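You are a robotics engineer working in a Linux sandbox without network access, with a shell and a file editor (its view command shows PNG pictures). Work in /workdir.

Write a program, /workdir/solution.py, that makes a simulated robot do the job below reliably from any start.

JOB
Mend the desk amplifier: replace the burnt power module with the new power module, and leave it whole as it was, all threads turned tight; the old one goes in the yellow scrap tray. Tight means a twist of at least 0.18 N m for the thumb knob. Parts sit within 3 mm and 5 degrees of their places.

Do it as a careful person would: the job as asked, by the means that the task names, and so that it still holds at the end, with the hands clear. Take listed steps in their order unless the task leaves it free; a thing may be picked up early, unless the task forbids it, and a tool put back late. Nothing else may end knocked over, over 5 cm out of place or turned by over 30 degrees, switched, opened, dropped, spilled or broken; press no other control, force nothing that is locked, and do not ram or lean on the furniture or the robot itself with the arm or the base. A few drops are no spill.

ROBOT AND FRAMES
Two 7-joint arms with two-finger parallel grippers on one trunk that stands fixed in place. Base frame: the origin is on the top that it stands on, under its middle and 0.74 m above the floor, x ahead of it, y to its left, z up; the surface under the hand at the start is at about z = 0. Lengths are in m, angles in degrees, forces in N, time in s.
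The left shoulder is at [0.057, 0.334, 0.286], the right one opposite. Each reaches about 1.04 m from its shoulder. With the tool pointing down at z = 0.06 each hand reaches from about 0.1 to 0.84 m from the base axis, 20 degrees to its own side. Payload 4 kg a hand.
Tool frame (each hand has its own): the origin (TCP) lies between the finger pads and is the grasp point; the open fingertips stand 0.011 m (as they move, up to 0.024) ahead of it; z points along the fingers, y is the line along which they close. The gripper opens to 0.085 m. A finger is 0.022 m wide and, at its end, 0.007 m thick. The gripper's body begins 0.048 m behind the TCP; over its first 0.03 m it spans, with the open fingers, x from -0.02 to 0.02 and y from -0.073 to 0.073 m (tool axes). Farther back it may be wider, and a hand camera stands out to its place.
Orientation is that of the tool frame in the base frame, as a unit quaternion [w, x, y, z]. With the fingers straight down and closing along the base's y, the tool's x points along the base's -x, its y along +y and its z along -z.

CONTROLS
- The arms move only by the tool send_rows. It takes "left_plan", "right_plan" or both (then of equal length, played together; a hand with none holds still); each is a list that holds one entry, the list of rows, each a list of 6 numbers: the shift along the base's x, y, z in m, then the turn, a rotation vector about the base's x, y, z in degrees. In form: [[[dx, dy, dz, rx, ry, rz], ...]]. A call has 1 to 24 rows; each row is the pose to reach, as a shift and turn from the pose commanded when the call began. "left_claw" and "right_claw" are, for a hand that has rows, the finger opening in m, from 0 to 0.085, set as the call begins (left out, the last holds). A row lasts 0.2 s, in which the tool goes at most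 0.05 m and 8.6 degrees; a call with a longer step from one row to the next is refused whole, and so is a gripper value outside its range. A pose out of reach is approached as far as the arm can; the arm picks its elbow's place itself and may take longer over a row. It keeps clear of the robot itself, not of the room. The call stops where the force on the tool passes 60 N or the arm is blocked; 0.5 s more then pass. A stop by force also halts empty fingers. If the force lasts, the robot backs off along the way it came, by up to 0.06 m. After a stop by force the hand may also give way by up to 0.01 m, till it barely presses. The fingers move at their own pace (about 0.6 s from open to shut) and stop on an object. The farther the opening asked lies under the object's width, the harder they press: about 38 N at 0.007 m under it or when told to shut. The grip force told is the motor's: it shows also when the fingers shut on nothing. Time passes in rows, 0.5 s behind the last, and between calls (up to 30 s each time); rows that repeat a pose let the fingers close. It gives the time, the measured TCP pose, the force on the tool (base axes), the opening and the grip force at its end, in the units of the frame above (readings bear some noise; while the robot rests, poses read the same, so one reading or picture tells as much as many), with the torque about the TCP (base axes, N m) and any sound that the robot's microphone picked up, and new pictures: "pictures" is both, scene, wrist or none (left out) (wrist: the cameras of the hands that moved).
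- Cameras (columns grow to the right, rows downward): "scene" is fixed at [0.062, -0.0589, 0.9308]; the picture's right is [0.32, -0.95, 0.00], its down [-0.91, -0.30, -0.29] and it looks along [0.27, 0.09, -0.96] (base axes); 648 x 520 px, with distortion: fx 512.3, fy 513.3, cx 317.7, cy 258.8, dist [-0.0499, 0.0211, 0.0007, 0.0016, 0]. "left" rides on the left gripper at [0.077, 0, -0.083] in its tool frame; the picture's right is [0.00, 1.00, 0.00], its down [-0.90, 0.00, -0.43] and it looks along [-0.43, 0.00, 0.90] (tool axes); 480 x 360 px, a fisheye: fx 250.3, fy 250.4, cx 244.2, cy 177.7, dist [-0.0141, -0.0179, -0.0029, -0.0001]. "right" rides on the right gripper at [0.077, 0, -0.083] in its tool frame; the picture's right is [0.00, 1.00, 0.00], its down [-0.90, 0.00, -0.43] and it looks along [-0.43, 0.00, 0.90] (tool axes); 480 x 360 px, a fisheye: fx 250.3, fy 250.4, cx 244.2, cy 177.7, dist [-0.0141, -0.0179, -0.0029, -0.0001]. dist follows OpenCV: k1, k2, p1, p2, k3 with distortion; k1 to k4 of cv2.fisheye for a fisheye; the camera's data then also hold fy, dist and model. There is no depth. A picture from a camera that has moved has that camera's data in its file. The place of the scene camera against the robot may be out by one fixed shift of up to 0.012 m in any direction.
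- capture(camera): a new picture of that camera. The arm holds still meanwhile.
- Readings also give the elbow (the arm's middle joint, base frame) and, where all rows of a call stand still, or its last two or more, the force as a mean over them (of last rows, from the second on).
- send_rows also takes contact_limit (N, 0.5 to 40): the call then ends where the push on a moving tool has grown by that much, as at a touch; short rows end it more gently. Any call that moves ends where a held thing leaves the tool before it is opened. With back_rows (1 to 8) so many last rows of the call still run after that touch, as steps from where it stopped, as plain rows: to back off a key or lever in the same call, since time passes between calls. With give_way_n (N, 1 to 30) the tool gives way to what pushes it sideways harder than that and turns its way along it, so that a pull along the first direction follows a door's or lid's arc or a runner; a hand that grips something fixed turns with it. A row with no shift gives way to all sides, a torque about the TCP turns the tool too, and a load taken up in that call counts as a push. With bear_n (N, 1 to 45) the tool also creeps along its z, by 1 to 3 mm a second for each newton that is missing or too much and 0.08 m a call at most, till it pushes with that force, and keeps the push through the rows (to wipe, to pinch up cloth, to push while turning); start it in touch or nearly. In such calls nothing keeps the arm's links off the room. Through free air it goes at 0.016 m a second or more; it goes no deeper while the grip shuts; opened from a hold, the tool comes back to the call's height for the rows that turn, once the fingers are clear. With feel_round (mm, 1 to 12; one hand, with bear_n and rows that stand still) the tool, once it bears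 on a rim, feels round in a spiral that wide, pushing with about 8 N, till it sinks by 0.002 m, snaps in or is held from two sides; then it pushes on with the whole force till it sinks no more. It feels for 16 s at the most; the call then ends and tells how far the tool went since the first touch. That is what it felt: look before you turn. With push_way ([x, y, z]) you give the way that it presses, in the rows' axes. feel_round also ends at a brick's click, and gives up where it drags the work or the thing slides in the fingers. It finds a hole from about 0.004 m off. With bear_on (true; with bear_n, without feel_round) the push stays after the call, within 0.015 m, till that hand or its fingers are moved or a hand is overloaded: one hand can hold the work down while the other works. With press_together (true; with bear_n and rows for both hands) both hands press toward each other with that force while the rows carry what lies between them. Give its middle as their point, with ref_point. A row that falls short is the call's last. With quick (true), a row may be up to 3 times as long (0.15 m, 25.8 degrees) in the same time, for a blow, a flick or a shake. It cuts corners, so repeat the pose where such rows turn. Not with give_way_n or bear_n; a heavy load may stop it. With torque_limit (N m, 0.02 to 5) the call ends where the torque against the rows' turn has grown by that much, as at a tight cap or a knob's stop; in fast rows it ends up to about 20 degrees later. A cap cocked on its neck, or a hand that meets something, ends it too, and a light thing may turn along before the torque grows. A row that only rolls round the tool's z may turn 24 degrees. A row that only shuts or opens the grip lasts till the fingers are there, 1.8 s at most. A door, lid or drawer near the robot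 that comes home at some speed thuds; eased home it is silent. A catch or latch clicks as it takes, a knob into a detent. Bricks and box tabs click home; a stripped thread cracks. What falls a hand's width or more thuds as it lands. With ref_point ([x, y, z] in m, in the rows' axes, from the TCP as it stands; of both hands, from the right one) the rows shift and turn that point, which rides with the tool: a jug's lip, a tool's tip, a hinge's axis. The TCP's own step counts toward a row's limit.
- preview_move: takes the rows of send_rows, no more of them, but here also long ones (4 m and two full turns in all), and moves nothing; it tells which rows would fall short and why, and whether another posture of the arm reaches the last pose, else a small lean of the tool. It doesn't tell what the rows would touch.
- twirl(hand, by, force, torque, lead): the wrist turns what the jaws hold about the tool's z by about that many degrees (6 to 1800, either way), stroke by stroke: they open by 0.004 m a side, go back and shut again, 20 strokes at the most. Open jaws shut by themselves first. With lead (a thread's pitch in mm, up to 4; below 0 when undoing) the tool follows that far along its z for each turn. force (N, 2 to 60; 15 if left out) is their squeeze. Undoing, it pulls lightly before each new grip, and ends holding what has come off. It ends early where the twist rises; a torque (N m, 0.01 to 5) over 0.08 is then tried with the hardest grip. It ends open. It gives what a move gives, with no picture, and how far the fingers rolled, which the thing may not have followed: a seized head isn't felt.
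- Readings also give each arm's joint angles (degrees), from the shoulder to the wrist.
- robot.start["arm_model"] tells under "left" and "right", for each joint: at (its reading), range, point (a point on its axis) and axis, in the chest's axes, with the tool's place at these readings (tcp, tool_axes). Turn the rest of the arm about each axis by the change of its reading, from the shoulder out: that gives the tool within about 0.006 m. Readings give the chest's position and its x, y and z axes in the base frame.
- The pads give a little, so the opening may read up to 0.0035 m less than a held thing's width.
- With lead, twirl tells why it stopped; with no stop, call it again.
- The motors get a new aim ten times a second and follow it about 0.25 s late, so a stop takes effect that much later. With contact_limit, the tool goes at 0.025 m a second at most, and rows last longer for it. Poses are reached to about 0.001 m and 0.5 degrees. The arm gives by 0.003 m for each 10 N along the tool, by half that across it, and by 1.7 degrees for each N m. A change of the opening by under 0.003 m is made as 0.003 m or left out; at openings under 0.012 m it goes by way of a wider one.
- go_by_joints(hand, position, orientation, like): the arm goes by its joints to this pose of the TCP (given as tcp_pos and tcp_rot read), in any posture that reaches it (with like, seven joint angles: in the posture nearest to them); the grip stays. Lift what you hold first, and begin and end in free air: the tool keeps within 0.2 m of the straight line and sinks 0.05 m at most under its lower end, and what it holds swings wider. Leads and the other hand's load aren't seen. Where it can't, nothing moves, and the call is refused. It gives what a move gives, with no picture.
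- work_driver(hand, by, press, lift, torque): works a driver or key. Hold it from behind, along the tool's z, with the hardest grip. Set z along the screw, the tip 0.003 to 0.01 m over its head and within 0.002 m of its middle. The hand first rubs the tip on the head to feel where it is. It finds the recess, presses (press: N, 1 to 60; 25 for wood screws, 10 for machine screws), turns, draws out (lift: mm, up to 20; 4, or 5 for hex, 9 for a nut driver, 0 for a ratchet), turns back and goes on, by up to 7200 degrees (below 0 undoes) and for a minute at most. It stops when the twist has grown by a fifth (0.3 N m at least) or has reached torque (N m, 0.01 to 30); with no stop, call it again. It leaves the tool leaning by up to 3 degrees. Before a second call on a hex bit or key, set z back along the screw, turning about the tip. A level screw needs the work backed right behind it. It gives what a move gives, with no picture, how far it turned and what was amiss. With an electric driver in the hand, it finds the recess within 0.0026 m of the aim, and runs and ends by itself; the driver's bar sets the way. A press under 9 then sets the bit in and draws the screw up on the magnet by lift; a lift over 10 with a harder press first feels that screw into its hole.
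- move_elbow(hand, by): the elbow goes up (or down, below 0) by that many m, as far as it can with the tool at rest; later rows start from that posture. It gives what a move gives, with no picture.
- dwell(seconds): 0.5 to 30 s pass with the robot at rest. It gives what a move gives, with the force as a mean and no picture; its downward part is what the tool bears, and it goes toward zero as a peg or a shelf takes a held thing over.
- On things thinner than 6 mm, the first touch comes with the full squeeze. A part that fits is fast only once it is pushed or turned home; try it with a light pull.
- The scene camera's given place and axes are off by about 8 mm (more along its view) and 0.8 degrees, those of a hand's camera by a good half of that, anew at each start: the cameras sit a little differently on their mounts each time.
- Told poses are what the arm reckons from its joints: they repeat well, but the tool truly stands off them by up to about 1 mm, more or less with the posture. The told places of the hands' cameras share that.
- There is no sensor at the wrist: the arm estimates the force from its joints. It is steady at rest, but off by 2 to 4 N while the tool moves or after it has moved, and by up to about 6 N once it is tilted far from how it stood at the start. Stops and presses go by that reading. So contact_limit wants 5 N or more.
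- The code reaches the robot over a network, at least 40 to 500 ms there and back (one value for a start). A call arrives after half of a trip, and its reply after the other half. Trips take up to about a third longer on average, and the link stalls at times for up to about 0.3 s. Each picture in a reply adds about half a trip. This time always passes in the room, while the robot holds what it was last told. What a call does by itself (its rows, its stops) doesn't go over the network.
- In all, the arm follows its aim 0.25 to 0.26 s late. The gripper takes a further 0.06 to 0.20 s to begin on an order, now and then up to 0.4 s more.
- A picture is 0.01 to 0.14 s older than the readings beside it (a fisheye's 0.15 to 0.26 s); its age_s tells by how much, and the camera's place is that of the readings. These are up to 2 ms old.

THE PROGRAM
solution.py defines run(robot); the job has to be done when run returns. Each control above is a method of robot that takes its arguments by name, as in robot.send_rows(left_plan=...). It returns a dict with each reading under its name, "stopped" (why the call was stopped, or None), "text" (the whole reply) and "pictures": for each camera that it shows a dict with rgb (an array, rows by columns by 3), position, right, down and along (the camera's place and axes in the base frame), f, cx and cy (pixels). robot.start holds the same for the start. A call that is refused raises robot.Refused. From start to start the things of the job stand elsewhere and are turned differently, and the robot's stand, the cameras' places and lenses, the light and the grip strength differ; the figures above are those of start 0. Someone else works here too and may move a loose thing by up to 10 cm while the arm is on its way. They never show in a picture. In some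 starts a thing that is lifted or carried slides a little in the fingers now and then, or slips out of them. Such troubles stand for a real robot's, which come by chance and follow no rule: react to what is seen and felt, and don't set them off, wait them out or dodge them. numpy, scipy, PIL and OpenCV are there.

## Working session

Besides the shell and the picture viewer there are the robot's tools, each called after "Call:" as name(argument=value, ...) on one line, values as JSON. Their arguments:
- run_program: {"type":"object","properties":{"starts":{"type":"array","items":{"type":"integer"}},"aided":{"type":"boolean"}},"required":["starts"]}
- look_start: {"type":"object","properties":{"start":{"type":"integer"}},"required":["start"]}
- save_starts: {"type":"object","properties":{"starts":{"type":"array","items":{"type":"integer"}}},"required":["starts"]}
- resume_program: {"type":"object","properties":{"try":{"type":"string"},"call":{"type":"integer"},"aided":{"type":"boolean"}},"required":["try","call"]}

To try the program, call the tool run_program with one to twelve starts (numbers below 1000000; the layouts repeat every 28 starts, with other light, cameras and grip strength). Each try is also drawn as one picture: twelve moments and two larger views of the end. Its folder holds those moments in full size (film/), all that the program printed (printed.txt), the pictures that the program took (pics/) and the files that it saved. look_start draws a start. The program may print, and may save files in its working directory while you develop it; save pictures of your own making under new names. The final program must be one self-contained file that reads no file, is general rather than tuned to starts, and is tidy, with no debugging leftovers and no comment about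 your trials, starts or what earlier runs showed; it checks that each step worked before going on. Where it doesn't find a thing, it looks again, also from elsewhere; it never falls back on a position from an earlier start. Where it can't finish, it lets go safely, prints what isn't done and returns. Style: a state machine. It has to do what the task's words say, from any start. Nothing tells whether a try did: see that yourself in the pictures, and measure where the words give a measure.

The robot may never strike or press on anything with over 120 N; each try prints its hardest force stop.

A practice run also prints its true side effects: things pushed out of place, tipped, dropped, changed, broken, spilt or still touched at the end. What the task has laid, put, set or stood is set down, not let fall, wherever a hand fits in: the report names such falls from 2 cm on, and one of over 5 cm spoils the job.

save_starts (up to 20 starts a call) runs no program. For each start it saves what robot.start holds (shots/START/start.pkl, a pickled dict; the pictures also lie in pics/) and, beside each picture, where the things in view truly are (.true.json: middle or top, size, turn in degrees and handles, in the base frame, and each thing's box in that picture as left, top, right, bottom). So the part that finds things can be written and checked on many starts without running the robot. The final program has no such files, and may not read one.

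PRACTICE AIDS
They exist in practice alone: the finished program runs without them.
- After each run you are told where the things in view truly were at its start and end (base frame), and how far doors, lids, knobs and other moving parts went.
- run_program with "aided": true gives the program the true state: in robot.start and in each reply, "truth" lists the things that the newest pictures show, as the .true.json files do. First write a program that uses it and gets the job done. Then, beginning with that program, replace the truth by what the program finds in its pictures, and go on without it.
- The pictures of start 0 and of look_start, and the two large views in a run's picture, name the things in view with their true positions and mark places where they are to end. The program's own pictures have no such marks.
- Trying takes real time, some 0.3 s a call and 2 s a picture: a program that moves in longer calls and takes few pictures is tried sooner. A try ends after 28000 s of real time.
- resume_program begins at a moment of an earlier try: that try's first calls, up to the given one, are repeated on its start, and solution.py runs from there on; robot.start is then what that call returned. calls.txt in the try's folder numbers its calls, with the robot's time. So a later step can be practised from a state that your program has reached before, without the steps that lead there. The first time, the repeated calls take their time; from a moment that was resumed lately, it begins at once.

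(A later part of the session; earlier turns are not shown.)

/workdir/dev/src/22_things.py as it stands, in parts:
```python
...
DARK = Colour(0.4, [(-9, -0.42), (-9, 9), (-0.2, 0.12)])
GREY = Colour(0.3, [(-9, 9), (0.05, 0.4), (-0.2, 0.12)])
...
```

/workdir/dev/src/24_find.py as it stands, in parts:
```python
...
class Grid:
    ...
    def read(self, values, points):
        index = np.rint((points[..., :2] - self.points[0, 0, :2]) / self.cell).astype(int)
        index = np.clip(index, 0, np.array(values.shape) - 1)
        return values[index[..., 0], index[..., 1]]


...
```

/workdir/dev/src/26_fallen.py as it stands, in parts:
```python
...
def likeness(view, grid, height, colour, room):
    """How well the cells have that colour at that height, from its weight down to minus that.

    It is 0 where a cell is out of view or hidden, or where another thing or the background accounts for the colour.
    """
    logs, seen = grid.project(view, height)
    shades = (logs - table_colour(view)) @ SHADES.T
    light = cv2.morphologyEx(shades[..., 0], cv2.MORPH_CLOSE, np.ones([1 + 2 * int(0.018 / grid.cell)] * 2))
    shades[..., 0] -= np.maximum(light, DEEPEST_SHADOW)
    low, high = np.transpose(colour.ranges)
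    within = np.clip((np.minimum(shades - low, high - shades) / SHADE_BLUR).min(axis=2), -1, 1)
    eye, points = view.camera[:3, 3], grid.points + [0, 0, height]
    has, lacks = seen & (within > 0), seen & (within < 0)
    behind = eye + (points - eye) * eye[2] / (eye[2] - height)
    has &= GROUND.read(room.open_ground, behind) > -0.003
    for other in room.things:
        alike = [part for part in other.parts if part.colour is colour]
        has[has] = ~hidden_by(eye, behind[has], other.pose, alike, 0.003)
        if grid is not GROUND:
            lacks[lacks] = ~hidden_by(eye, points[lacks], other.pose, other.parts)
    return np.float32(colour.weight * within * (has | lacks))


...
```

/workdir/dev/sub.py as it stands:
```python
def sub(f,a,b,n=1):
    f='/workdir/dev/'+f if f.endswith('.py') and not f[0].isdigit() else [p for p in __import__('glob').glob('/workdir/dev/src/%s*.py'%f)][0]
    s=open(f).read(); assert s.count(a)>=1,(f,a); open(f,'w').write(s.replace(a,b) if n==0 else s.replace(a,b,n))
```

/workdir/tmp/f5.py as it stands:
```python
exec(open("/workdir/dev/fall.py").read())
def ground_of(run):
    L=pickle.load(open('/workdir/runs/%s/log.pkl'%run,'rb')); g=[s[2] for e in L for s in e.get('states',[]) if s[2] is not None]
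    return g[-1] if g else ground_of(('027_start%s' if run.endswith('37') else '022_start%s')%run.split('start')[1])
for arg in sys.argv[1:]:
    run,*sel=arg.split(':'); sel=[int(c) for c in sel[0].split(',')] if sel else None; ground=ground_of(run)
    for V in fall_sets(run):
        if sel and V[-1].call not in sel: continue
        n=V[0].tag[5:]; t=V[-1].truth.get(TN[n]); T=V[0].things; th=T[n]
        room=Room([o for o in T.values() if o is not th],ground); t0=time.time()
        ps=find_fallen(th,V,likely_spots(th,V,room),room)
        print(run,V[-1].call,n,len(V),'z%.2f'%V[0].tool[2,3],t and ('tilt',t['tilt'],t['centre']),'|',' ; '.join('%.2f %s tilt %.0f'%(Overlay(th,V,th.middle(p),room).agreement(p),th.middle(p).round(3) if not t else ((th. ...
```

```bash
cd /workdir; python3 - <<'E'
exec(open('/workdir/dev/sub.py').read())
sub('26',"if part.colour is colour]","if part.colour in (colour, DARK, GREY)]")
E
(timeout 560 python3 tmp/f7.py knob 031_start29 039_start1 039_start11 036_start29 > tmp/o1.txt 2>&1 &) ; timeout 560 python3 tmp/f7.py knob 039_start2 039_start20 039_start7 > tmp/o2.txt 2>&1; sleep 5; cat tmp/o1.txt tmp/o2.txt
```

```text
TRUE  031_start29 26 thumb z0.20 g 0.66 gv 0.69 ar 0.09 d 0.00 tilt 172/0 [1. 0. 6.] [ 0.242 -0.06   0.081]
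TRUE  031_start29 26 thumb z0.20 g 0.66 gv 0.68 ar 0.12 d 0.01 tilt 28/0 [ 1. -2. -0.] [ 0.242 -0.062  0.075]
false 031_start29 26 thumb z0.20 g 0.11 gv 0.69 ar 0.01 d 0.06 tilt 146/0 [-38. -45. -43.] [ 0.203 -0.105  0.032]
TRUE  031_start29 34 thumb z0.22 g 0.56 gv 0.56 ar 0.10 d 0.01 tilt 30/0 [2. 1. 1.] [ 0.243 -0.059  0.076]
TRUE  031_start29 34 thumb z0.22 g 0.53 gv 0.53 ar 0.10 d 0.00 tilt 5/0 [ 1. -1.  0.] [ 0.242 -0.061  0.075]
false 031_start29 34 thumb z0.22 g 0.12 gv 0.70 ar 0.03 d 0.06 tilt 139/0 [-40. -45. -45.] [ 0.201 -0.105  0.03 ]
TRUE  031_start29 58 thumb z0.20 g 0.96 gv 0.96 ar 0.03 d 0.00 tilt 0/0 [0. 0. 0.] [ 0.273 -0.202  0.007]
false 031_start29 58 thumb z0.20 g 0.40 gv 0.63 ar 0.19 d 0.11 tilt 12/0 [ -5. 116.  16.] [ 0.268 -0.086  0.023]
false 031_start29 58 thumb z0.20 g 0.26 gv 0.65 ar 0.09 d 0.11 tilt 122/0 [-73.  93.  16.] [ 0.2   -0.109  0.023]
TRUE  031_start29 66 thumb z0.15 g 0.96 gv 0.96 ar 0.10 d 0.00 tilt 0/0 [ 0. -0.  0.] [ 0.273 -0.202  0.007]
false 031_start29 66 thumb z0.15 g 0.38 gv 0.62 ar 0.13 d 0.11 tilt 155/0 [ -6. 115.  15.] [ 0.267 -0.087  0.022]
false 031_start29 66 thumb z0.15 g 0.19 gv 0.57 ar 0.07 d 0.12 tilt 123/0 [-75.  93.  10.] [ 0.198 -0.109  0.017]
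TRUE  031_start29 94 thumb z0.20 g 0.55 gv 0.65 ar 0.01 d 0.00 tilt 24/0 [-1.  0.  1.] [ 0.221 -0.042  0.082]
false 031_start29 94 thumb z0.20 g 0.16 gv 0.77 ar 0.04 d 0.05 tilt 89/0 [ 36. -46. -53.] [ 0.258 -0.088  0.028]
false 031_start29 94 thumb z0.20 g 0.08 gv 0.74 ar 0.01 d 0.07 tilt 101/0 [-27. -67. -55.] [ 0.195 -0.109  0.026]
TRUE  031_start29 102 thumb z0.23 g 0.55 gv 0.61 ar 0.06 d 0.01 tilt 55/0 [ 3. -0. -1.] [ 0.225 -0.042  0.08 ]
false 031_start29 102 thumb z0.23 g 0.16 gv 0.72 ar 0.04 d 0.05 tilt 87/0 [ 36. -45. -51.] [ 0.258 -0.087  0.03 ]
false 031_start29 102 thumb z0.23 g 0.07 gv 0.72 ar 0.01 d 0.06 tilt 120/0 [-22. -63. -51.] [ 0.2   -0.105  0.03 ]
TRUE  031_start29 130 thumb z0.20 g 0.95 gv 0.95 ar 0.05 d 0.00 tilt 0/0 [0. 0. 0.] [0.177 0.073 0.007]
false 031_start29 130 thumb z0.20 g 0.24 gv 0.79 ar 0.10 d 0.09 tilt 81/0 [ -0. -82.  13.] [ 0.177 -0.009  0.02 ]
false 031_start29 130 thumb z0.20 g 0.19 gv 0.71 ar 0.09 d 0.08 tilt 27/0 [  0. -79.  10.] [ 0.177 -0.006  0.017]
TRUE  031_start29 138 thumb z0.15 g 0.96 gv 0.96 ar 0.07 d 0.00 tilt 0/0 [0. 0. 0.] [0.177 0.073 0.007]
TRUE  031_start29 138 thumb z0.15 g 0.95 gv 0.95 ar 0.09 d 0.00 tilt 0/0 [ 0. -0.  0.] [0.177 0.073 0.007]
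false 031_start29 138 thumb z0.15 g 0.32 gv 0.64 ar 0.18 d 0.08 tilt 76/0 [  1. -75.  22.] [ 0.178 -0.002  0.029]
TRUE  031_start29 165 thumb z0.20 g 0.56 gv 0.65 ar 0.02 d 0.00 tilt 26/0 [ 1.  0. -0.] [ 0.223 -0.042  0.081]
false 031_start29 165 thumb z0.20 g 0.07 gv 0.76 ar 0.02 d 0.07 tilt 107/0 [-27. -66. -48.] [ 0.195 -0.108  0.033]
false 031_start29 165 thumb z0.20 g 0.14 gv 0.74 ar 0.04 d 0.05 tilt 86/0 [ 36. -45. -51.] [ 0.258 -0.087  0.03 ]
TRUE  031_start29 173 thumb z0.23 g 0.52 gv 0.61 ar 0.02 d 0.00 tilt 9/0 [-0.  0. -1.] [ 0.222 -0.042  0.08 ]
false 031_start29 173 thumb z0.23 g 0.08 gv 0.69 ar 0.03 d 0.06 tilt 31/0 [ 40. -40. -48.] [ 0.262 -0.082  0.033]
false 031_start29 173 thumb z0.23 g 0.08 gv 0.75 ar 0.02 d 0.08 tilt 77/0 [-24. -69. -55.] [ 0.198 -0.111  0.026]
TRUE  031_start29 200 thumb z0.20 g 0.95 gv 0.95 ar 0.05 d 0.00 tilt 0/0 [0. 1. 0.] [0.178 0.074 0.007]
false 031_start29 200 thumb z0.20 g 0.13 gv 0.81 ar 0.07 d 0.10 tilt 25/0 [-31. -91.  19.] [ 0.147 -0.018  0.026]
false 031_start29 200 thumb z0.20 g 0.17 gv 0.63 ar 0.09 d 0.08 tilt 35/0 [  0. -78.  15.] [ 0.178 -0.005  0.022]
TRUE  031_start29 208 thumb z0.15 g 0.97 gv 0.97 ar 0.07 d 0.00 tilt 0/0 [-0.  0.  0.] [0.178 0.073 0.007]
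TRUE  031_start29 208 thumb z0.15 g 0.97 gv 0.97 ar 0.07 d 0.00 tilt 0/0 [0. 0. 0.] [0.178 0.073 0.007]
false 031_start29 208 thumb z0.15 g 0.29 gv 0.64 ar 0.17 d 0.08 tilt 41/0 [  1. -77.  17.] [ 0.179 -0.004  0.024]
TRUE  031_start29 241 thumb z0.20 g 0.05 gv 0.46 ar 0.02 d 0.37 tilt 90/90 [-1. -3. -0.] [0.123 0.374 0.014]
false 031_start29 241 thumb z0.20 g 0.14 gv 0.69 ar 0.06 d 0.04 tilt 103/90 [  30. -386.   16.] [ 0.154 -0.009  0.03 ]
false 031_start29 249 thumb z0.34 g 0.06 gv 0.51 ar 0.03 d 0.04 tilt 104/90 [  23. -393.   25.] [ 0.147 -0.016  0.039]
TRUE  031_start29 249 thumb z0.34 g 0.04 gv 0.31 ar 0.02 d 0.37 tilt 90/90 [-1.  1. -0.] [0.123 0.378 0.014]
false 031_start29 249 thumb z0.34 g 0.04 gv 0.77 ar 0.00 d 0.12 tilt 22/90 [ 140. -458.    8.] [ 0.264 -0.081  0.022]
false 031_start29 260 thumb z0.21 g -0.10 gv -0.72 ar 0.02 d 0.08 tilt 160/90 [ 141. -363.   16.] [0.265 0.014 0.03 ]
false 031_start29 260 thumb z0.21 g -0.06 gv -0.68 ar 0.01 d 0.09 tilt 59/90 [ 151. -392.   14.] [ 0.275 -0.015  0.028]
false 031_start29 260 thumb z0.21 g -0.48 gv -0.48 ar 0.08 d 0.29 tilt 88/90 [ 302. -219.    4.] [0.426 0.158 0.018]
false 031_start29 268 thumb z0.28 g 0.25 gv 0.76 ar 0.05 d 0.12 tilt 27/90 [  73. -483.    6.] [ 0.197 -0.106  0.02 ]
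false 031_start29 268 thumb z0.28 g 0.26 gv 0.59 ar 0.18 d 0.12 tilt 69/90 [ 134. -463.   20.] [ 0.258 -0.086  0.034]
false 031_start29 268 thumb z0.28 g 0.08 gv 0.22 ar 0.05 d 0.43 tilt 51/90 [ -24. -798.   10.] [ 0.1   -0.421  0.024]
false 031_start29 279 thumb z0.28 g 0.13 gv 0.79 ar 0.06 d 0.06 tilt 64/90 [  23. -402.   -1.] [ 0.147 -0.025  0.013]
false 031_start29 279 thumb z0.28 g 0.16 gv 0.42 ar 0.12 d 0.03 tilt 87/90 [  86. -367.    7.] [0.21  0.01  0.021]
false 031_start29 279 thumb z0.28 g 0.13 gv 0.36 ar 0.07 d 0.08 tilt 69/90 [ 135. -350.    6.] [0.259 0.027 0.02 ]
false 031_start29 287 thumb z0.16 g 0.56 gv 0.80 ar 0.28 d 0.08 tilt 26/90 [ 132. -343.   17.] [0.256 0.034 0.031]
false 031_start29 287 thumb z0.16 g 0.57 gv 0.82 ar 0.30 d 0.08 tilt 110/90 [ 131. -340.   20.] [0.255 0.037 0.034]
false 031_start29 287 thumb z0.16 g 0.56 gv 0.80 ar 0.32 d 0.08 tilt 28/90 [ 131. -344.   15.] [0.255 0.033 0.029]
false 031_start29 295 thumb z0.20 g 0.10 gv 0.68 ar 0.11 d 0.04 tilt 139/90 [  24. -390.   28.] [ 0.148 -0.013  0.042]
TRUE  031_start29 295 thumb z0.20 g 0.04 gv 0.39 ar 0.01 d 0.37 tilt 90/90 [ 0. -2. -0.] [0.124 0.375 0.014]
false 031_start29 303 thumb z0.34 g 0.08 gv 0.62 ar 0.03 d 0.03 tilt 85/90 [  32. -384.   21.] [ 0.156 -0.007  0.035]
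TRUE  031_start29 303 thumb z0.34 g 0.05 gv 0.39 ar 0.01 d 0.37 tilt 90/90 [-2. -0. -0.] [0.122 0.377 0.014]
false 031_start29 303 thumb z0.34 g 0.06 gv 0.75 ar 0.00 d 0.12 tilt 76/90 [ 139. -458.   15.] [ 0.263 -0.081  0.029]
false 031_start29 314 thumb z0.21 g -0.09 gv -0.66 ar 0.03 d 0.09 tilt 128/90 [ 145. -369.    9.] [0.269 0.008 0.023]
false 031_start29 314 thumb z0.21 g 0.01 gv 0.30 ar 0.01 d 0.10 tilt 145/90 [ 150. -398.   -0.] [ 0.274 -0.021  0.014]
false 031_start29 314 thumb z0.21 g -0.42 gv -0.42 ar 0.07 d 0.28 tilt 89/90 [ 303. -222.   15.] [0.427 0.155 0.029]
false 031_start29 322 thumb z0.28 g 0.30 gv 0.63 ar 0.20 d 0.12 tilt 76/90 [ 135. -463.   16.] [ 0.259 -0.086  0.03 ]
false 031_start29 322 thumb z0.28 g 0.26 gv 0.72 ar 0.07 d 0.11 tilt 56/90 [  72. -484.   12.] [ 0.196 -0.107  0.026]
false 031_start29 322 thumb z0.28 g 0.11 gv 0.28 ar 0.06 d 0.43 tilt 51/90 [ -22. -792.   19.] [ 0.102 -0.415  0.033]
false 031_start29 333 thumb z0.28 g 0.12 gv 0.81 ar 0.06 d 0.05 tilt 38/90 [  23. -403.   -3.] [ 0.147 -0.026  0.011]
TRUE  031_start29 333 thumb z0.28 g 0.08 gv 0.64 ar 0.01 d 0.37 tilt 90/90 [ 0.  1. -0.] [0.124 0.378 0.014]
false 031_start29 333 thumb z0.28 g 0.10 gv 0.27 ar 0.08 d 0.08 tilt 72/90 [ 135. -348.    8.] [0.259 0.029 0.022]
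false 031_start29 341 thumb z0.16 g 0.57 gv 0.81 ar 0.31 d 0.08 tilt 24/90 [ 132. -344.   15.] [0.256 0.033 0.029]
false 031_start29 341 thumb z0.16 g 0.57 gv 0.80 ar 0.32 d 0.08 tilt 25/90 [ 131. -344.   13.] [0.255 0.033 0.027]
false 031_start29 341 thumb z0.16 g 0.59 gv 0.83 ar 0.32 d 0.08 tilt 72/90 [ 133. -345.   17.] [0.257 0.032 0.031]
false 031_start29 349 thumb z0.20 g 0.11 gv 0.56 ar 0.08 d 0.04 tilt 76/90 [  25. -388.   33.] [ 0.149 -0.011  0.047]
TRUE  031_start29 349 thumb z0.20 g 0.04 gv 0.38 ar 0.01 d 0.37 tilt 90/90 [ 0. -2. -0.] [0.124 0.375 0.014]
false 031_start29 357 thumb z0.34 g 0.06 gv 0.65 ar 0.02 d 0.04 tilt 120/90 [  34. -388.   18.] [ 0.158 -0.011  0.032]
TRUE  031_start29 357 thumb z0.34 g 0.05 gv 0.28 ar 0.02 d 0.37 tilt 90/90 [-1. -1. -0.] [0.123 0.376 0.014]
false 031_start29 357 thumb z0.34 g 0.06 gv 0.68 ar 0.02 d 0.12 tilt 95/90 [  69. -490.   16.] [ 0.193 -0.113  0.03 ]
false 031_start29 368 thumb z0.21 g -0.02 gv -0.33 ar 0.01 d 0.10 tilt 132/90 [ 151. -392.    7.] [ 0.275 -0.015  0.021]
false 031_start29 368 thumb z0.21 g -0.05 gv -0.59 ar 0.02 d 0.08 tilt 66/90 [ 142. -371.    7.] [0.266 0.006 0.021]
false 031_start29 368 thumb z0.21 g 0.03 gv 0.62 ar 0.01 d 0.13 tilt 170/90 [ 163. -446.   -4.] [ 0.287 -0.069  0.01 ]
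false 031_start29 376 thumb z0.28 g 0.22 gv 0.65 ar 0.15 d 0.12 tilt 23/90 [ 140. -458.   11.] [ 0.264 -0.081  0.025]
false 031_start29 376 thumb z0.28 g 0.24 gv 0.71 ar 0.06 d 0.12 tilt 154/90 [  74. -484.   12.] [ 0.198 -0.107  0.026]
false 031_start29 376 thumb z0.28 g 0.09 gv 0.24 ar 0.06 d 0.43 tilt 52/90 [ -24. -798.   11.] [ 0.1   -0.421  0.025]
false 031_start29 387 thumb z0.28 g 0.10 gv 0.28 ar 0.08 d 0.08 tilt 66/90 [ 135. -349.    8.] [0.259 0.028 0.022]
false 031_start29 387 thumb z0.28 g 0.06 gv 0.22 ar 0.04 d 0.03 tilt 71/90 [  38. -385.   16.] [ 0.162 -0.008  0.03 ]
TRUE  031_start29 387 thumb z0.28 g 0.07 gv 0.61 ar 0.01 d 0.37 tilt 90/90 [-0.  1. -0.] [0.124 0.378 0.014]
false 031_start29 395 thumb z0.16 g 0.54 gv 0.76 ar 0.30 d 0.08 tilt 19/90 [ 132. -342.   17.] [0.256 0.035 0.031]
false 031_start29 395 thumb z0.16 g 0.54 gv 0.77 ar 0.33 d 0.07 tilt 29/90 [ 131. -344.   14.] [0.255 0.033 0.028]
false 031_start29 395 thumb z0.16 g 0.57 gv 0.80 ar 0.30 d 0.08 tilt 112/90 [ 131. -341.   18.] [0.255 0.036 0.032]
TRUE  031_start29 403 thumb z0.20 g 0.06 gv 0.58 ar 0.01 d 0.37 tilt 90/90 [ 0. -2. -0.] [0.124 0.375 0.014]
false 031_start29 403 thumb z0.20 g 0.13 gv 0.65 ar 0.05 d 0.04 tilt 103/90 [  30. -386.   16.] [ 0.154 -0.009  0.03 ]
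TRUE  031_start29 411 thumb z0.34 g 0.05 gv 0.36 ar 0.01 d 0.37 tilt 90/90 [-1.  0. -0.] [0.123 0.377 0.014]
false 031_start29 411 thumb z0.34 g -0.80 gv -0.80 ar 0.05 d 0.04 tilt 78/90 [  29. -387.   36.] [ 0.153 -0.01   0.05 ]
false 031_start29 411 thumb z0.34 g 0.08 gv 0.70 ar 0.02 d 0.12 tilt 86/90 [  68. -492.   14.] [ 0.192 -0.115  0.028]
false 031_start29 422 thumb z0.21 g -0.07 gv -0.60 ar 0.02 d 0.09 tilt 118/90 [ 145. -369.    6.] [0.269 0.008 0.02 ]
false 031_start29 422 thumb z0.21 g -0.03 gv -0.06 ar 0.10 d 0.12 tilt 99/90 [ 176. -413.    2.] [ 0.3   -0.036  0.016]
false 031_start29 422 thumb z0.21 g -0.01 gv -0.03 ar 0.08 d 0.13 tilt 101/90 [ 181. -424.    1.] [ 0.305 -0.047  0.015]
false 031_start29 430 thumb z0.28 g 0.26 gv 0.61 ar 0.19 d 0.12 tilt 60/90 [ 137. -460.   15.] [ 0.261 -0.083  0.029]
false 031_start29 430 thumb z0.28 g 0.31 gv 0.69 ar 0.12 d 0.11 tilt 63/90 [  71. -485.   13.] [ 0.195 -0.108  0.027]
false 031_start29 430 thumb z0.28 g 0.06 gv 0.19 ar 0.06 d 0.44 tilt 52/90 [ -24. -808.   -2.] [ 0.1   -0.431  0.012]
TRUE  039_start2 58 thumb z0.20 g 0.20 gv 0.26 ar 0.01 d 0.00 tilt 9/0 [ 0. -1. -1.] [ 0.207 -0.037  0.08 ]
false 039_start2 58 thumb z0.20 g 0.35 gv 0.84 ar 0.07 d 0.01 tilt 19/0 [ -0.  -8. -16.] [ 0.207 -0.044  0.065]
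false 039_start2 58 thumb z0.20 g 0.05 gv 0.80 ar 0.00 d 0.06 tilt 65/0 [-15.  58. -48.] [0.192 0.022 0.033]
TRUE  039_start2 66 thumb z0.22 g 0.13 gv 0.16 ar 0.02 d 0.00 tilt 8/0 [ 0. -1. -4.] [ 0.207 -0.037  0.077]
TRUE  039_start2 66 thumb z0.22 g 0.08 gv 0.10 ar 0.05 d 0.00 tilt 2/0 [  0.  -5. -14.] [ 0.207 -0.041  0.067]
false 039_start2 66 thumb z0.22 g 0.05 gv 0.55 ar 0.04 d 0.07 tilt 27/0 [ 54.  43. -53.] [0.261 0.007 0.028]
false 039_start2 74 thumb z0.28 g 0.29 gv 0.74 ar 0.08 d 0.08 tilt 140/0 [ 51. -63. -43.] [ 0.258 -0.099  0.038]
false 039_start2 74 thumb z0.28 g 0.33 gv 0.58 ar 0.20 d 0.05 tilt 56/0 [ 17. -56. -53.] [ 0.224 -0.092  0.028]
false 039_start2 74 thumb z0.28 g 0.41 gv 0.57 ar 0.24 d 0.07 tilt 95/0 [ 13. -61. -54.] [ 0.22  -0.097  0.027]
false 039_start2 82 thumb z0.24 g -0.05 gv -0.63 ar 0.00 d 0.21 tilt 108/0 [-206.    8.  -12.] [ 0.001 -0.028  0.069]
false 039_start2 82 thumb z0.24 g 0.06 gv 0.09 ar 0.17 d 0.17 tilt 126/0 [-150.   76.  -53.] [0.057 0.04  0.028]
false 039_start2 82 thumb z0.24 g 0.19 gv 0.60 ar 0.08 d 0.08 tilt 28/0 [-65. -39. -69.] [ 0.142 -0.075  0.012]
false 039_start2 94 thumb z0.28 g 0.14 gv 0.82 ar 0.00 d 0.06 tilt 29/0 [ 52.  41. -59.] [0.259 0.005 0.022]
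false 039_start2 94 thumb z0.28 g 0.14 gv 0.80 ar 0.00 d 0.06 tilt 18/0 [-18.  54. -58.] [0.189 0.018 0.023]
TRUE  039_start2 94 thumb z0.28 g -0.00 gv -0.00 ar 0.04 d 0.01 tilt 52/0 [-2.  2. -1.] [ 0.205 -0.034  0.08 ]
false 039_start2 102 thumb z0.24 g 0.13 gv 0.74 ar 0.01 d 0.05 tilt 50/0 [-19.  53. -57.] [0.188 0.017 0.024]
false 039_start2 102 thumb z0.24 g 0.08 gv 0.15 ar 0.11 d 0.19 tilt 79/0 [-171.   66.   11.] [0.036 0.03  0.092]
false 039_start2 102 thumb z0.24 g 0.08 gv 0.80 ar 0.00 d 0.07 tilt 16/0 [ 53.  41. -58.] [0.26  0.005 0.023]
TRUE  039_start2 110 thumb z0.34 g 0.33 gv 0.40 ar 0.00 d 0.00 tilt 3/0 [ 1. -1. -3.] [ 0.208 -0.037  0.078]
false 039_start2 110 thumb z0.34 g 0.08 gv 0.80 ar 0.00 d 0.06 tilt 42/0 [-15.  54. -52.] [0.192 0.018 0.029]
false 039_start2 110 thumb z0.34 g 0.09 gv 0.78 ar 0.00 d 0.07 tilt 97/0 [ 61.  45. -54.] [0.268 0.009 0.027]
TRUE  039_start2 121 thumb z0.22 g 0.15 gv 0.18 ar 0.01 d 0.00 tilt 1/0 [ 0. -1. -2.] [ 0.207 -0.037  0.079]
false 039_start2 121 thumb z0.22 g 0.05 gv 0.62 ar 0.01 d 0.07 tilt 10/0 [ 51.  42. -53.] [0.258 0.006 0.028]
TRUE  039_start2 121 thumb z0.22 g 0.12 gv 0.15 ar 0.04 d 0.00 tilt 13/0 [ -0.  -4. -10.] [ 0.207 -0.04   0.071]
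TRUE  039_start2 129 thumb z0.22 g 0.14 gv 0.18 ar 0.01 d 0.00 tilt 8/0 [ 0. -1. -2.] [ 0.207 -0.037  0.079]
false 039_start2 129 thumb z0.22 g 0.32 gv 0.76 ar 0.07 d 0.01 tilt 1/0 [  0.  -6. -16.] [ 0.207 -0.042  0.065]
false 039_start2 129 thumb z0.22 g 0.05 gv 0.55 ar 0.02 d 0.07 tilt 27/0 [ 53.  42. -55.] [0.26  0.006 0.026]
TRUE  039_start2 137 thumb z0.30 g 0.13 gv 0.15 ar 0.05 d 0.01 tilt 54/0 [  3.  -3. -12.] [ 0.21  -0.039  0.069]
TRUE  039_start2 137 thumb z0.30 g -0.10 gv -0.11 ar 0.00 d 0.00 tilt 36/0 [ 1. -2. -8.] [ 0.208 -0.038  0.073]
false 039_start2 137 thumb z0.30 g 0.17 gv 0.28 ar 0.03 d 0.36 tilt 90/0 [-114. -337.  -67.] [ 0.093 -0.373  0.014]
false 039_start2 146 thumb z0.30 g 0.18 gv 0.80 ar 0.01 d 0.07 tilt 53/0 [ 53.  42. -60.] [0.26  0.006 0.021]
false 039_start2 146 thumb z0.30 g 0.14 gv 0.66 ar 0.01 d 0.07 tilt 116/0 [-22.  58. -54.] [0.185 0.022 0.027]
TRUE  039_start2 146 thumb z0.30 g -0.01 gv -0.01 ar 0.03 d 0.01 tilt 56/0 [ 1.  3. -0.] [ 0.208 -0.033  0.081]
false 039_start2 157 thumb z0.29 g 0.41 gv 0.41 ar 0.23 d 0.43 tilt 111/0 [-122. -401.  -66.] [ 0.085 -0.437  0.015]
false 039_start2 157 thumb z0.29 g 0.50 gv 0.69 ar 0.23 d 0.06 tilt 20/0 [ 11. -63. -47.] [ 0.218 -0.099  0.034]
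false 039_start2 157 thumb z0.29 g 0.57 gv 0.78 ar 0.27 d 0.06 tilt 85/0 [ 11. -63. -40.] [ 0.218 -0.099  0.041]
TRUE  039_start2 168 thumb z0.29 g 0.45 gv 0.58 ar 0.06 d 0.00 tilt 16/0 [-3. -3. -1.] [ 0.204 -0.039  0.08 ]
TRUE  039_start2 168 thumb z0.29 g 0.30 gv 0.38 ar 0.02 d 0.00 tilt 10/0 [-4. -0. -1.] [ 0.203 -0.036  0.08 ]
false 039_start2 168 thumb z0.29 g 0.07 gv 0.08 ar 0.05 d 0.45 tilt 90/0 [-117.  428.  -67.] [0.09  0.392 0.014]
TRUE  039_start2 179 thumb z0.22 g 0.30 gv 0.42 ar 0.04 d 0.01 tilt 57/0 [ 2. -3. -2.] [ 0.209 -0.039  0.079]
false 039_start2 179 thumb z0.22 g 0.35 gv 0.85 ar 0.07 d 0.01 tilt 0/0 [  0.  -6. -15.] [ 0.207 -0.042  0.066]
false 039_start2 179 thumb z0.22 g 0.06 gv 0.74 ar 0.00 d 0.06 tilt 102/0 [-13.  54. -43.] [0.194 0.018 0.038]
TRUE  039_start2 204 thumb z0.20 g 0.94 gv 0.94 ar 0.06 d 0.00 tilt 0/0 [-0. -1.  0.] [ 0.133 -0.141  0.007]
false 039_start2 204 thumb z0.20 g 0.35 gv 0.71 ar 0.24 d 0.06 tilt 148/0 [15. 60. 11.] [ 0.148 -0.08   0.018]
false 039_start2 204 thumb z0.20 g 0.36 gv 0.73 ar 0.24 d 0.07 tilt 41/0 [13. 63.  6.] [ 0.146 -0.077  0.013]
TRUE  039_start2 212 thumb z0.15 g 0.95 gv 0.95 ar 0.10 d 0.00 tilt 0/0 [-1. -1.  0.] [ 0.132 -0.141  0.007]
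false 039_start2 212 thumb z0.15 g 0.50 gv 0.81 ar 0.28 d 0.06 tilt 6/0 [15. 61.  1.] [ 0.148 -0.079  0.008]
false 039_start2 212 thumb z0.15 g 0.50 gv 0.80 ar 0.27 d 0.06 tilt 6/0 [14. 60.  2.] [ 0.147 -0.08   0.009]
TRUE  039_start2 408 thumb z0.20 g 0.80 gv 0.80 ar 0.01 d 0.09 tilt 0/0 [0. 0. 0.] [ 0.08  -0.067  0.007]
false 039_start2 408 thumb z0.20 g 0.48 gv 0.78 ar 0.33 d 0.04 tilt 58/0 [ 79. -18.  15.] [ 0.159 -0.085  0.022]
TRUE  039_start2 408 thumb z0.20 g 0.80 gv 0.80 ar 0.00 d 0.09 tilt 0/0 [1. 0. 0.] [ 0.081 -0.067  0.007]
TRUE  039_start2 416 thumb z0.15 g 0.93 gv 0.93 ar 0.47 d 0.09 tilt 0/0 [-1.  2.  0.] [ 0.079 -0.065  0.007]
TRUE  039_start2 416 thumb z0.15 g 0.93 gv 0.93 ar 0.42 d 0.09 tilt 0/0 [-0.  1.  0.] [ 0.08  -0.066  0.007]
TRUE  039_start2 416 thumb z0.15 g 0.93 gv 0.93 ar 0.41 d 0.09 tilt 0/0 [-1.  1.  0.] [ 0.079 -0.066  0.007]
TRUE  039_start20 360 thumb z0.20 g 0.71 gv 0.86 ar 0.02 d 0.10 tilt 0/0 [1. 0. 0.] [ 0.137 -0.196  0.007]
TRUE  039_start20 360 thumb z0.20 g 0.72 gv 0.87 ar 0.02 d 0.10 tilt 0/0 [1. 0. 0.] [ 0.137 -0.196  0.007]
false 039_start20 360 thumb z0.20 g -0.52 gv -0.62 ar 0.06 d 0.06 tilt 16/0 [  2. 118.  53.] [ 0.138 -0.078  0.06 ]
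TRUE  039_start20 369 thumb z0.15 g 0.89 gv 0.89 ar 0.06 d 0.10 tilt 0/0 [0. 1. 0.] [ 0.136 -0.195  0.007]
TRUE  039_start7 58 thumb z0.20 g 0.75 gv 0.81 ar 0.34 d 0.01 tilt 0/180 [-1. -3.  0.] [0.22  0.166 0.007]
TRUE  039_start7 58 thumb z0.20 g 0.75 gv 0.81 ar 0.34 d 0.01 tilt 0/180 [-1. -3.  0.] [0.22  0.166 0.007]
TRUE  039_start7 58 thumb z0.20 g 0.75 gv 0.82 ar 0.35 d 0.01 tilt 0/180 [-1. -3.  0.] [0.22  0.166 0.007]
TRUE  039_start7 66 thumb z0.28 g 0.63 gv 0.70 ar 0.30 d 0.00 tilt 0/180 [-3. -5.  0.] [0.218 0.164 0.007]
false 039_start7 66 thumb z0.28 g -0.11 gv -0.21 ar 0.16 d 0.41 tilt 96/180 [-411.  -23.   50.] [-0.19   0.146  0.057]
false 039_start7 66 thumb z0.28 g 0.14 gv 0.74 ar 0.02 d 0.12 tilt 59/180 [ -84. -104.   29.] [0.137 0.065 0.036]
TRUE  039_start7 74 thumb z0.24 g 0.54 gv 0.72 ar 0.08 d 0.01 tilt 180/180 [ 0. -1.  0.] [0.221 0.168 0.007]
false 039_start7 74 thumb z0.24 g 0.24 gv 0.75 ar 0.02 d 0.07 tilt 130/180 [-72. -40.  12.] [0.149 0.129 0.019]
false 039_start7 74 thumb z0.24 g 0.25 gv 0.61 ar 0.03 d 0.13 tilt 92/180 [ -89. -103.   26.] [0.132 0.066 0.033]
TRUE  039_start7 82 thumb z0.15 g 0.69 gv 0.76 ar 0.39 d 0.01 tilt 0/180 [-2. -3.  0.] [0.219 0.166 0.007]
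TRUE  039_start7 82 thumb z0.15 g 0.69 gv 0.76 ar 0.38 d 0.01 tilt 0/180 [-2. -3.  0.] [0.219 0.166 0.007]
TRUE  039_start7 82 thumb z0.15 g 0.69 gv 0.76 ar 0.39 d 0.00 tilt 0/180 [-2. -4.  0.] [0.219 0.165 0.007]
TRUE  039_start7 90 thumb z0.29 g 0.34 gv 0.34 ar 0.23 d 0.00 tilt 180/180 [-0. -4.  0.] [0.221 0.165 0.007]
false 039_start7 90 thumb z0.29 g 0.22 gv 0.56 ar 0.05 d 0.33 tilt 90/180 [-189.  266.    7.] [0.032 0.435 0.014]
TRUE  039_start7 90 thumb z0.29 g 0.32 gv 0.32 ar 0.21 d 0.01 tilt 180/180 [-0. -3.  0.] [0.221 0.166 0.007]
TRUE  039_start7 98 thumb z0.30 g 0.71 gv 0.74 ar 0.08 d 0.01 tilt 180/180 [-1. -3.  0.] [0.22  0.166 0.007]
false 039_start7 98 thumb z0.30 g 0.00 gv 0.00 ar 0.00 d 0.39 tilt 9/180 [-389.  -30.   41.] [-0.168  0.139  0.048]
false 039_start7 98 thumb z0.30 g 0.26 gv 0.65 ar 0.07 d 0.05 tilt 108/180 [ 32. -42.  20.] [0.253 0.127 0.027]
TRUE  039_start7 106 thumb z0.15 g 0.73 gv 0.81 ar 0.37 d 0.01 tilt 180/180 [-1. -2.  0.] [0.22  0.167 0.007]
TRUE  039_start7 106 thumb z0.15 g 0.73 gv 0.81 ar 0.36 d 0.01 tilt 180/180 [-1. -2.  0.] [0.22  0.167 0.007]
TRUE  039_start7 106 thumb z0.15 g 0.73 gv 0.81 ar 0.35 d 0.01 tilt 180/180 [-1. -2.  0.] [0.22  0.167 0.007]
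TRUE  039_start7 117 thumb z0.34 g 0.23 gv 0.50 ar 0.01 d 0.01 tilt 180/180 [-1. -1.  0.] [0.22  0.168 0.007]
false 039_start7 117 thumb z0.34 g -0.00 gv -0.01 ar 0.07 d 0.39 tilt 84/180 [-391.  -31.   73.] [-0.17   0.138  0.08 ]
TRUE  039_start7 117 thumb z0.34 g 0.23 gv 0.50 ar 0.01 d 0.01 tilt 180/180 [-1. -2.  0.] [0.22  0.167 0.007]
false 039_start7 125 thumb z0.28 g 0.06 gv 0.13 ar 0.08 d 0.30 tilt 114/180 [-252. -182.   81.] [-0.031 -0.013  0.088]
false 039_start7 133 thumb z0.24 g 0.24 gv 0.34 ar 0.30 d 0.26 tilt 180/180 [-239. -108.    0.] [-0.018  0.061  0.007]
false 039_start7 133 thumb z0.24 g 0.21 gv 0.29 ar 0.27 d 0.27 tilt 98/180 [-251. -130.   75.] [-0.03   0.039  0.082]
false 039_start7 133 thumb z0.24 g 0.21 gv 0.27 ar 0.28 d 0.27 tilt 90/180 [-251. -123.   63.] [-0.03   0.046  0.07 ]
false 039_start7 141 thumb z0.30 g 0.21 gv 0.53 ar 0.09 d 0.15 tilt 88/180 [  14. -157.   23.] [0.235 0.012 0.03 ]
false 039_start7 141 thumb z0.30 g 0.15 gv 0.63 ar 0.05 d 0.05 tilt 74/180 [ 24. -64.  21.] [0.245 0.105 0.028]
false 039_start7 141 thumb z0.30 g 0.29 gv 0.75 ar 0.12 d 0.15 tilt 98/180 [  12. -156.   19.] [0.233 0.013 0.026]
false 039_start7 149 thumb z0.29 g -0.08 gv -0.12 ar 0.02 d 0.56 tilt 78/180 [-140. -558.    7.] [ 0.081 -0.389  0.014]
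false 039_start7 149 thumb z0.29 g -0.10 gv -0.12 ar 0.08 d 0.58 tilt 74/180 [-186. -560.    7.] [ 0.035 -0.391  0.014]
false 039_start7 149 thumb z0.29 g 0.18 gv 0.59 ar 0.09 d 0.24 tilt 102/180 [-157. -181.   91.] [ 0.064 -0.012  0.098]
TRUE  039_start7 160 thumb z0.20 g 0.74 gv 0.80 ar 0.35 d 0.01 tilt 0/180 [-1. -3.  0.] [0.22  0.166 0.007]
TRUE  039_start7 160 thumb z0.20 g 0.74 gv 0.80 ar 0.36 d 0.01 tilt 0/180 [-1. -3.  0.] [0.22  0.166 0.007]
TRUE  039_start7 160 thumb z0.20 g 0.74 gv 0.80 ar 0.36 d 0.01 tilt 0/180 [-1. -3.  0.] [0.22  0.166 0.007]
TRUE  039_start7 168 thumb z0.28 g 0.62 gv 0.68 ar 0.31 d 0.00 tilt 0/180 [-2. -4.  0.] [0.219 0.165 0.007]
false 039_start7 168 thumb z0.28 g -0.13 gv -0.26 ar 0.09 d 0.41 tilt 48/180 [-412.  -26.   46.] [-0.191  0.143  0.053]
false 039_start7 168 thumb z0.28 g 0.14 gv 0.71 ar 0.02 d 0.12 tilt 63/180 [ -84. -103.   36.] [0.137 0.066 0.043]
```

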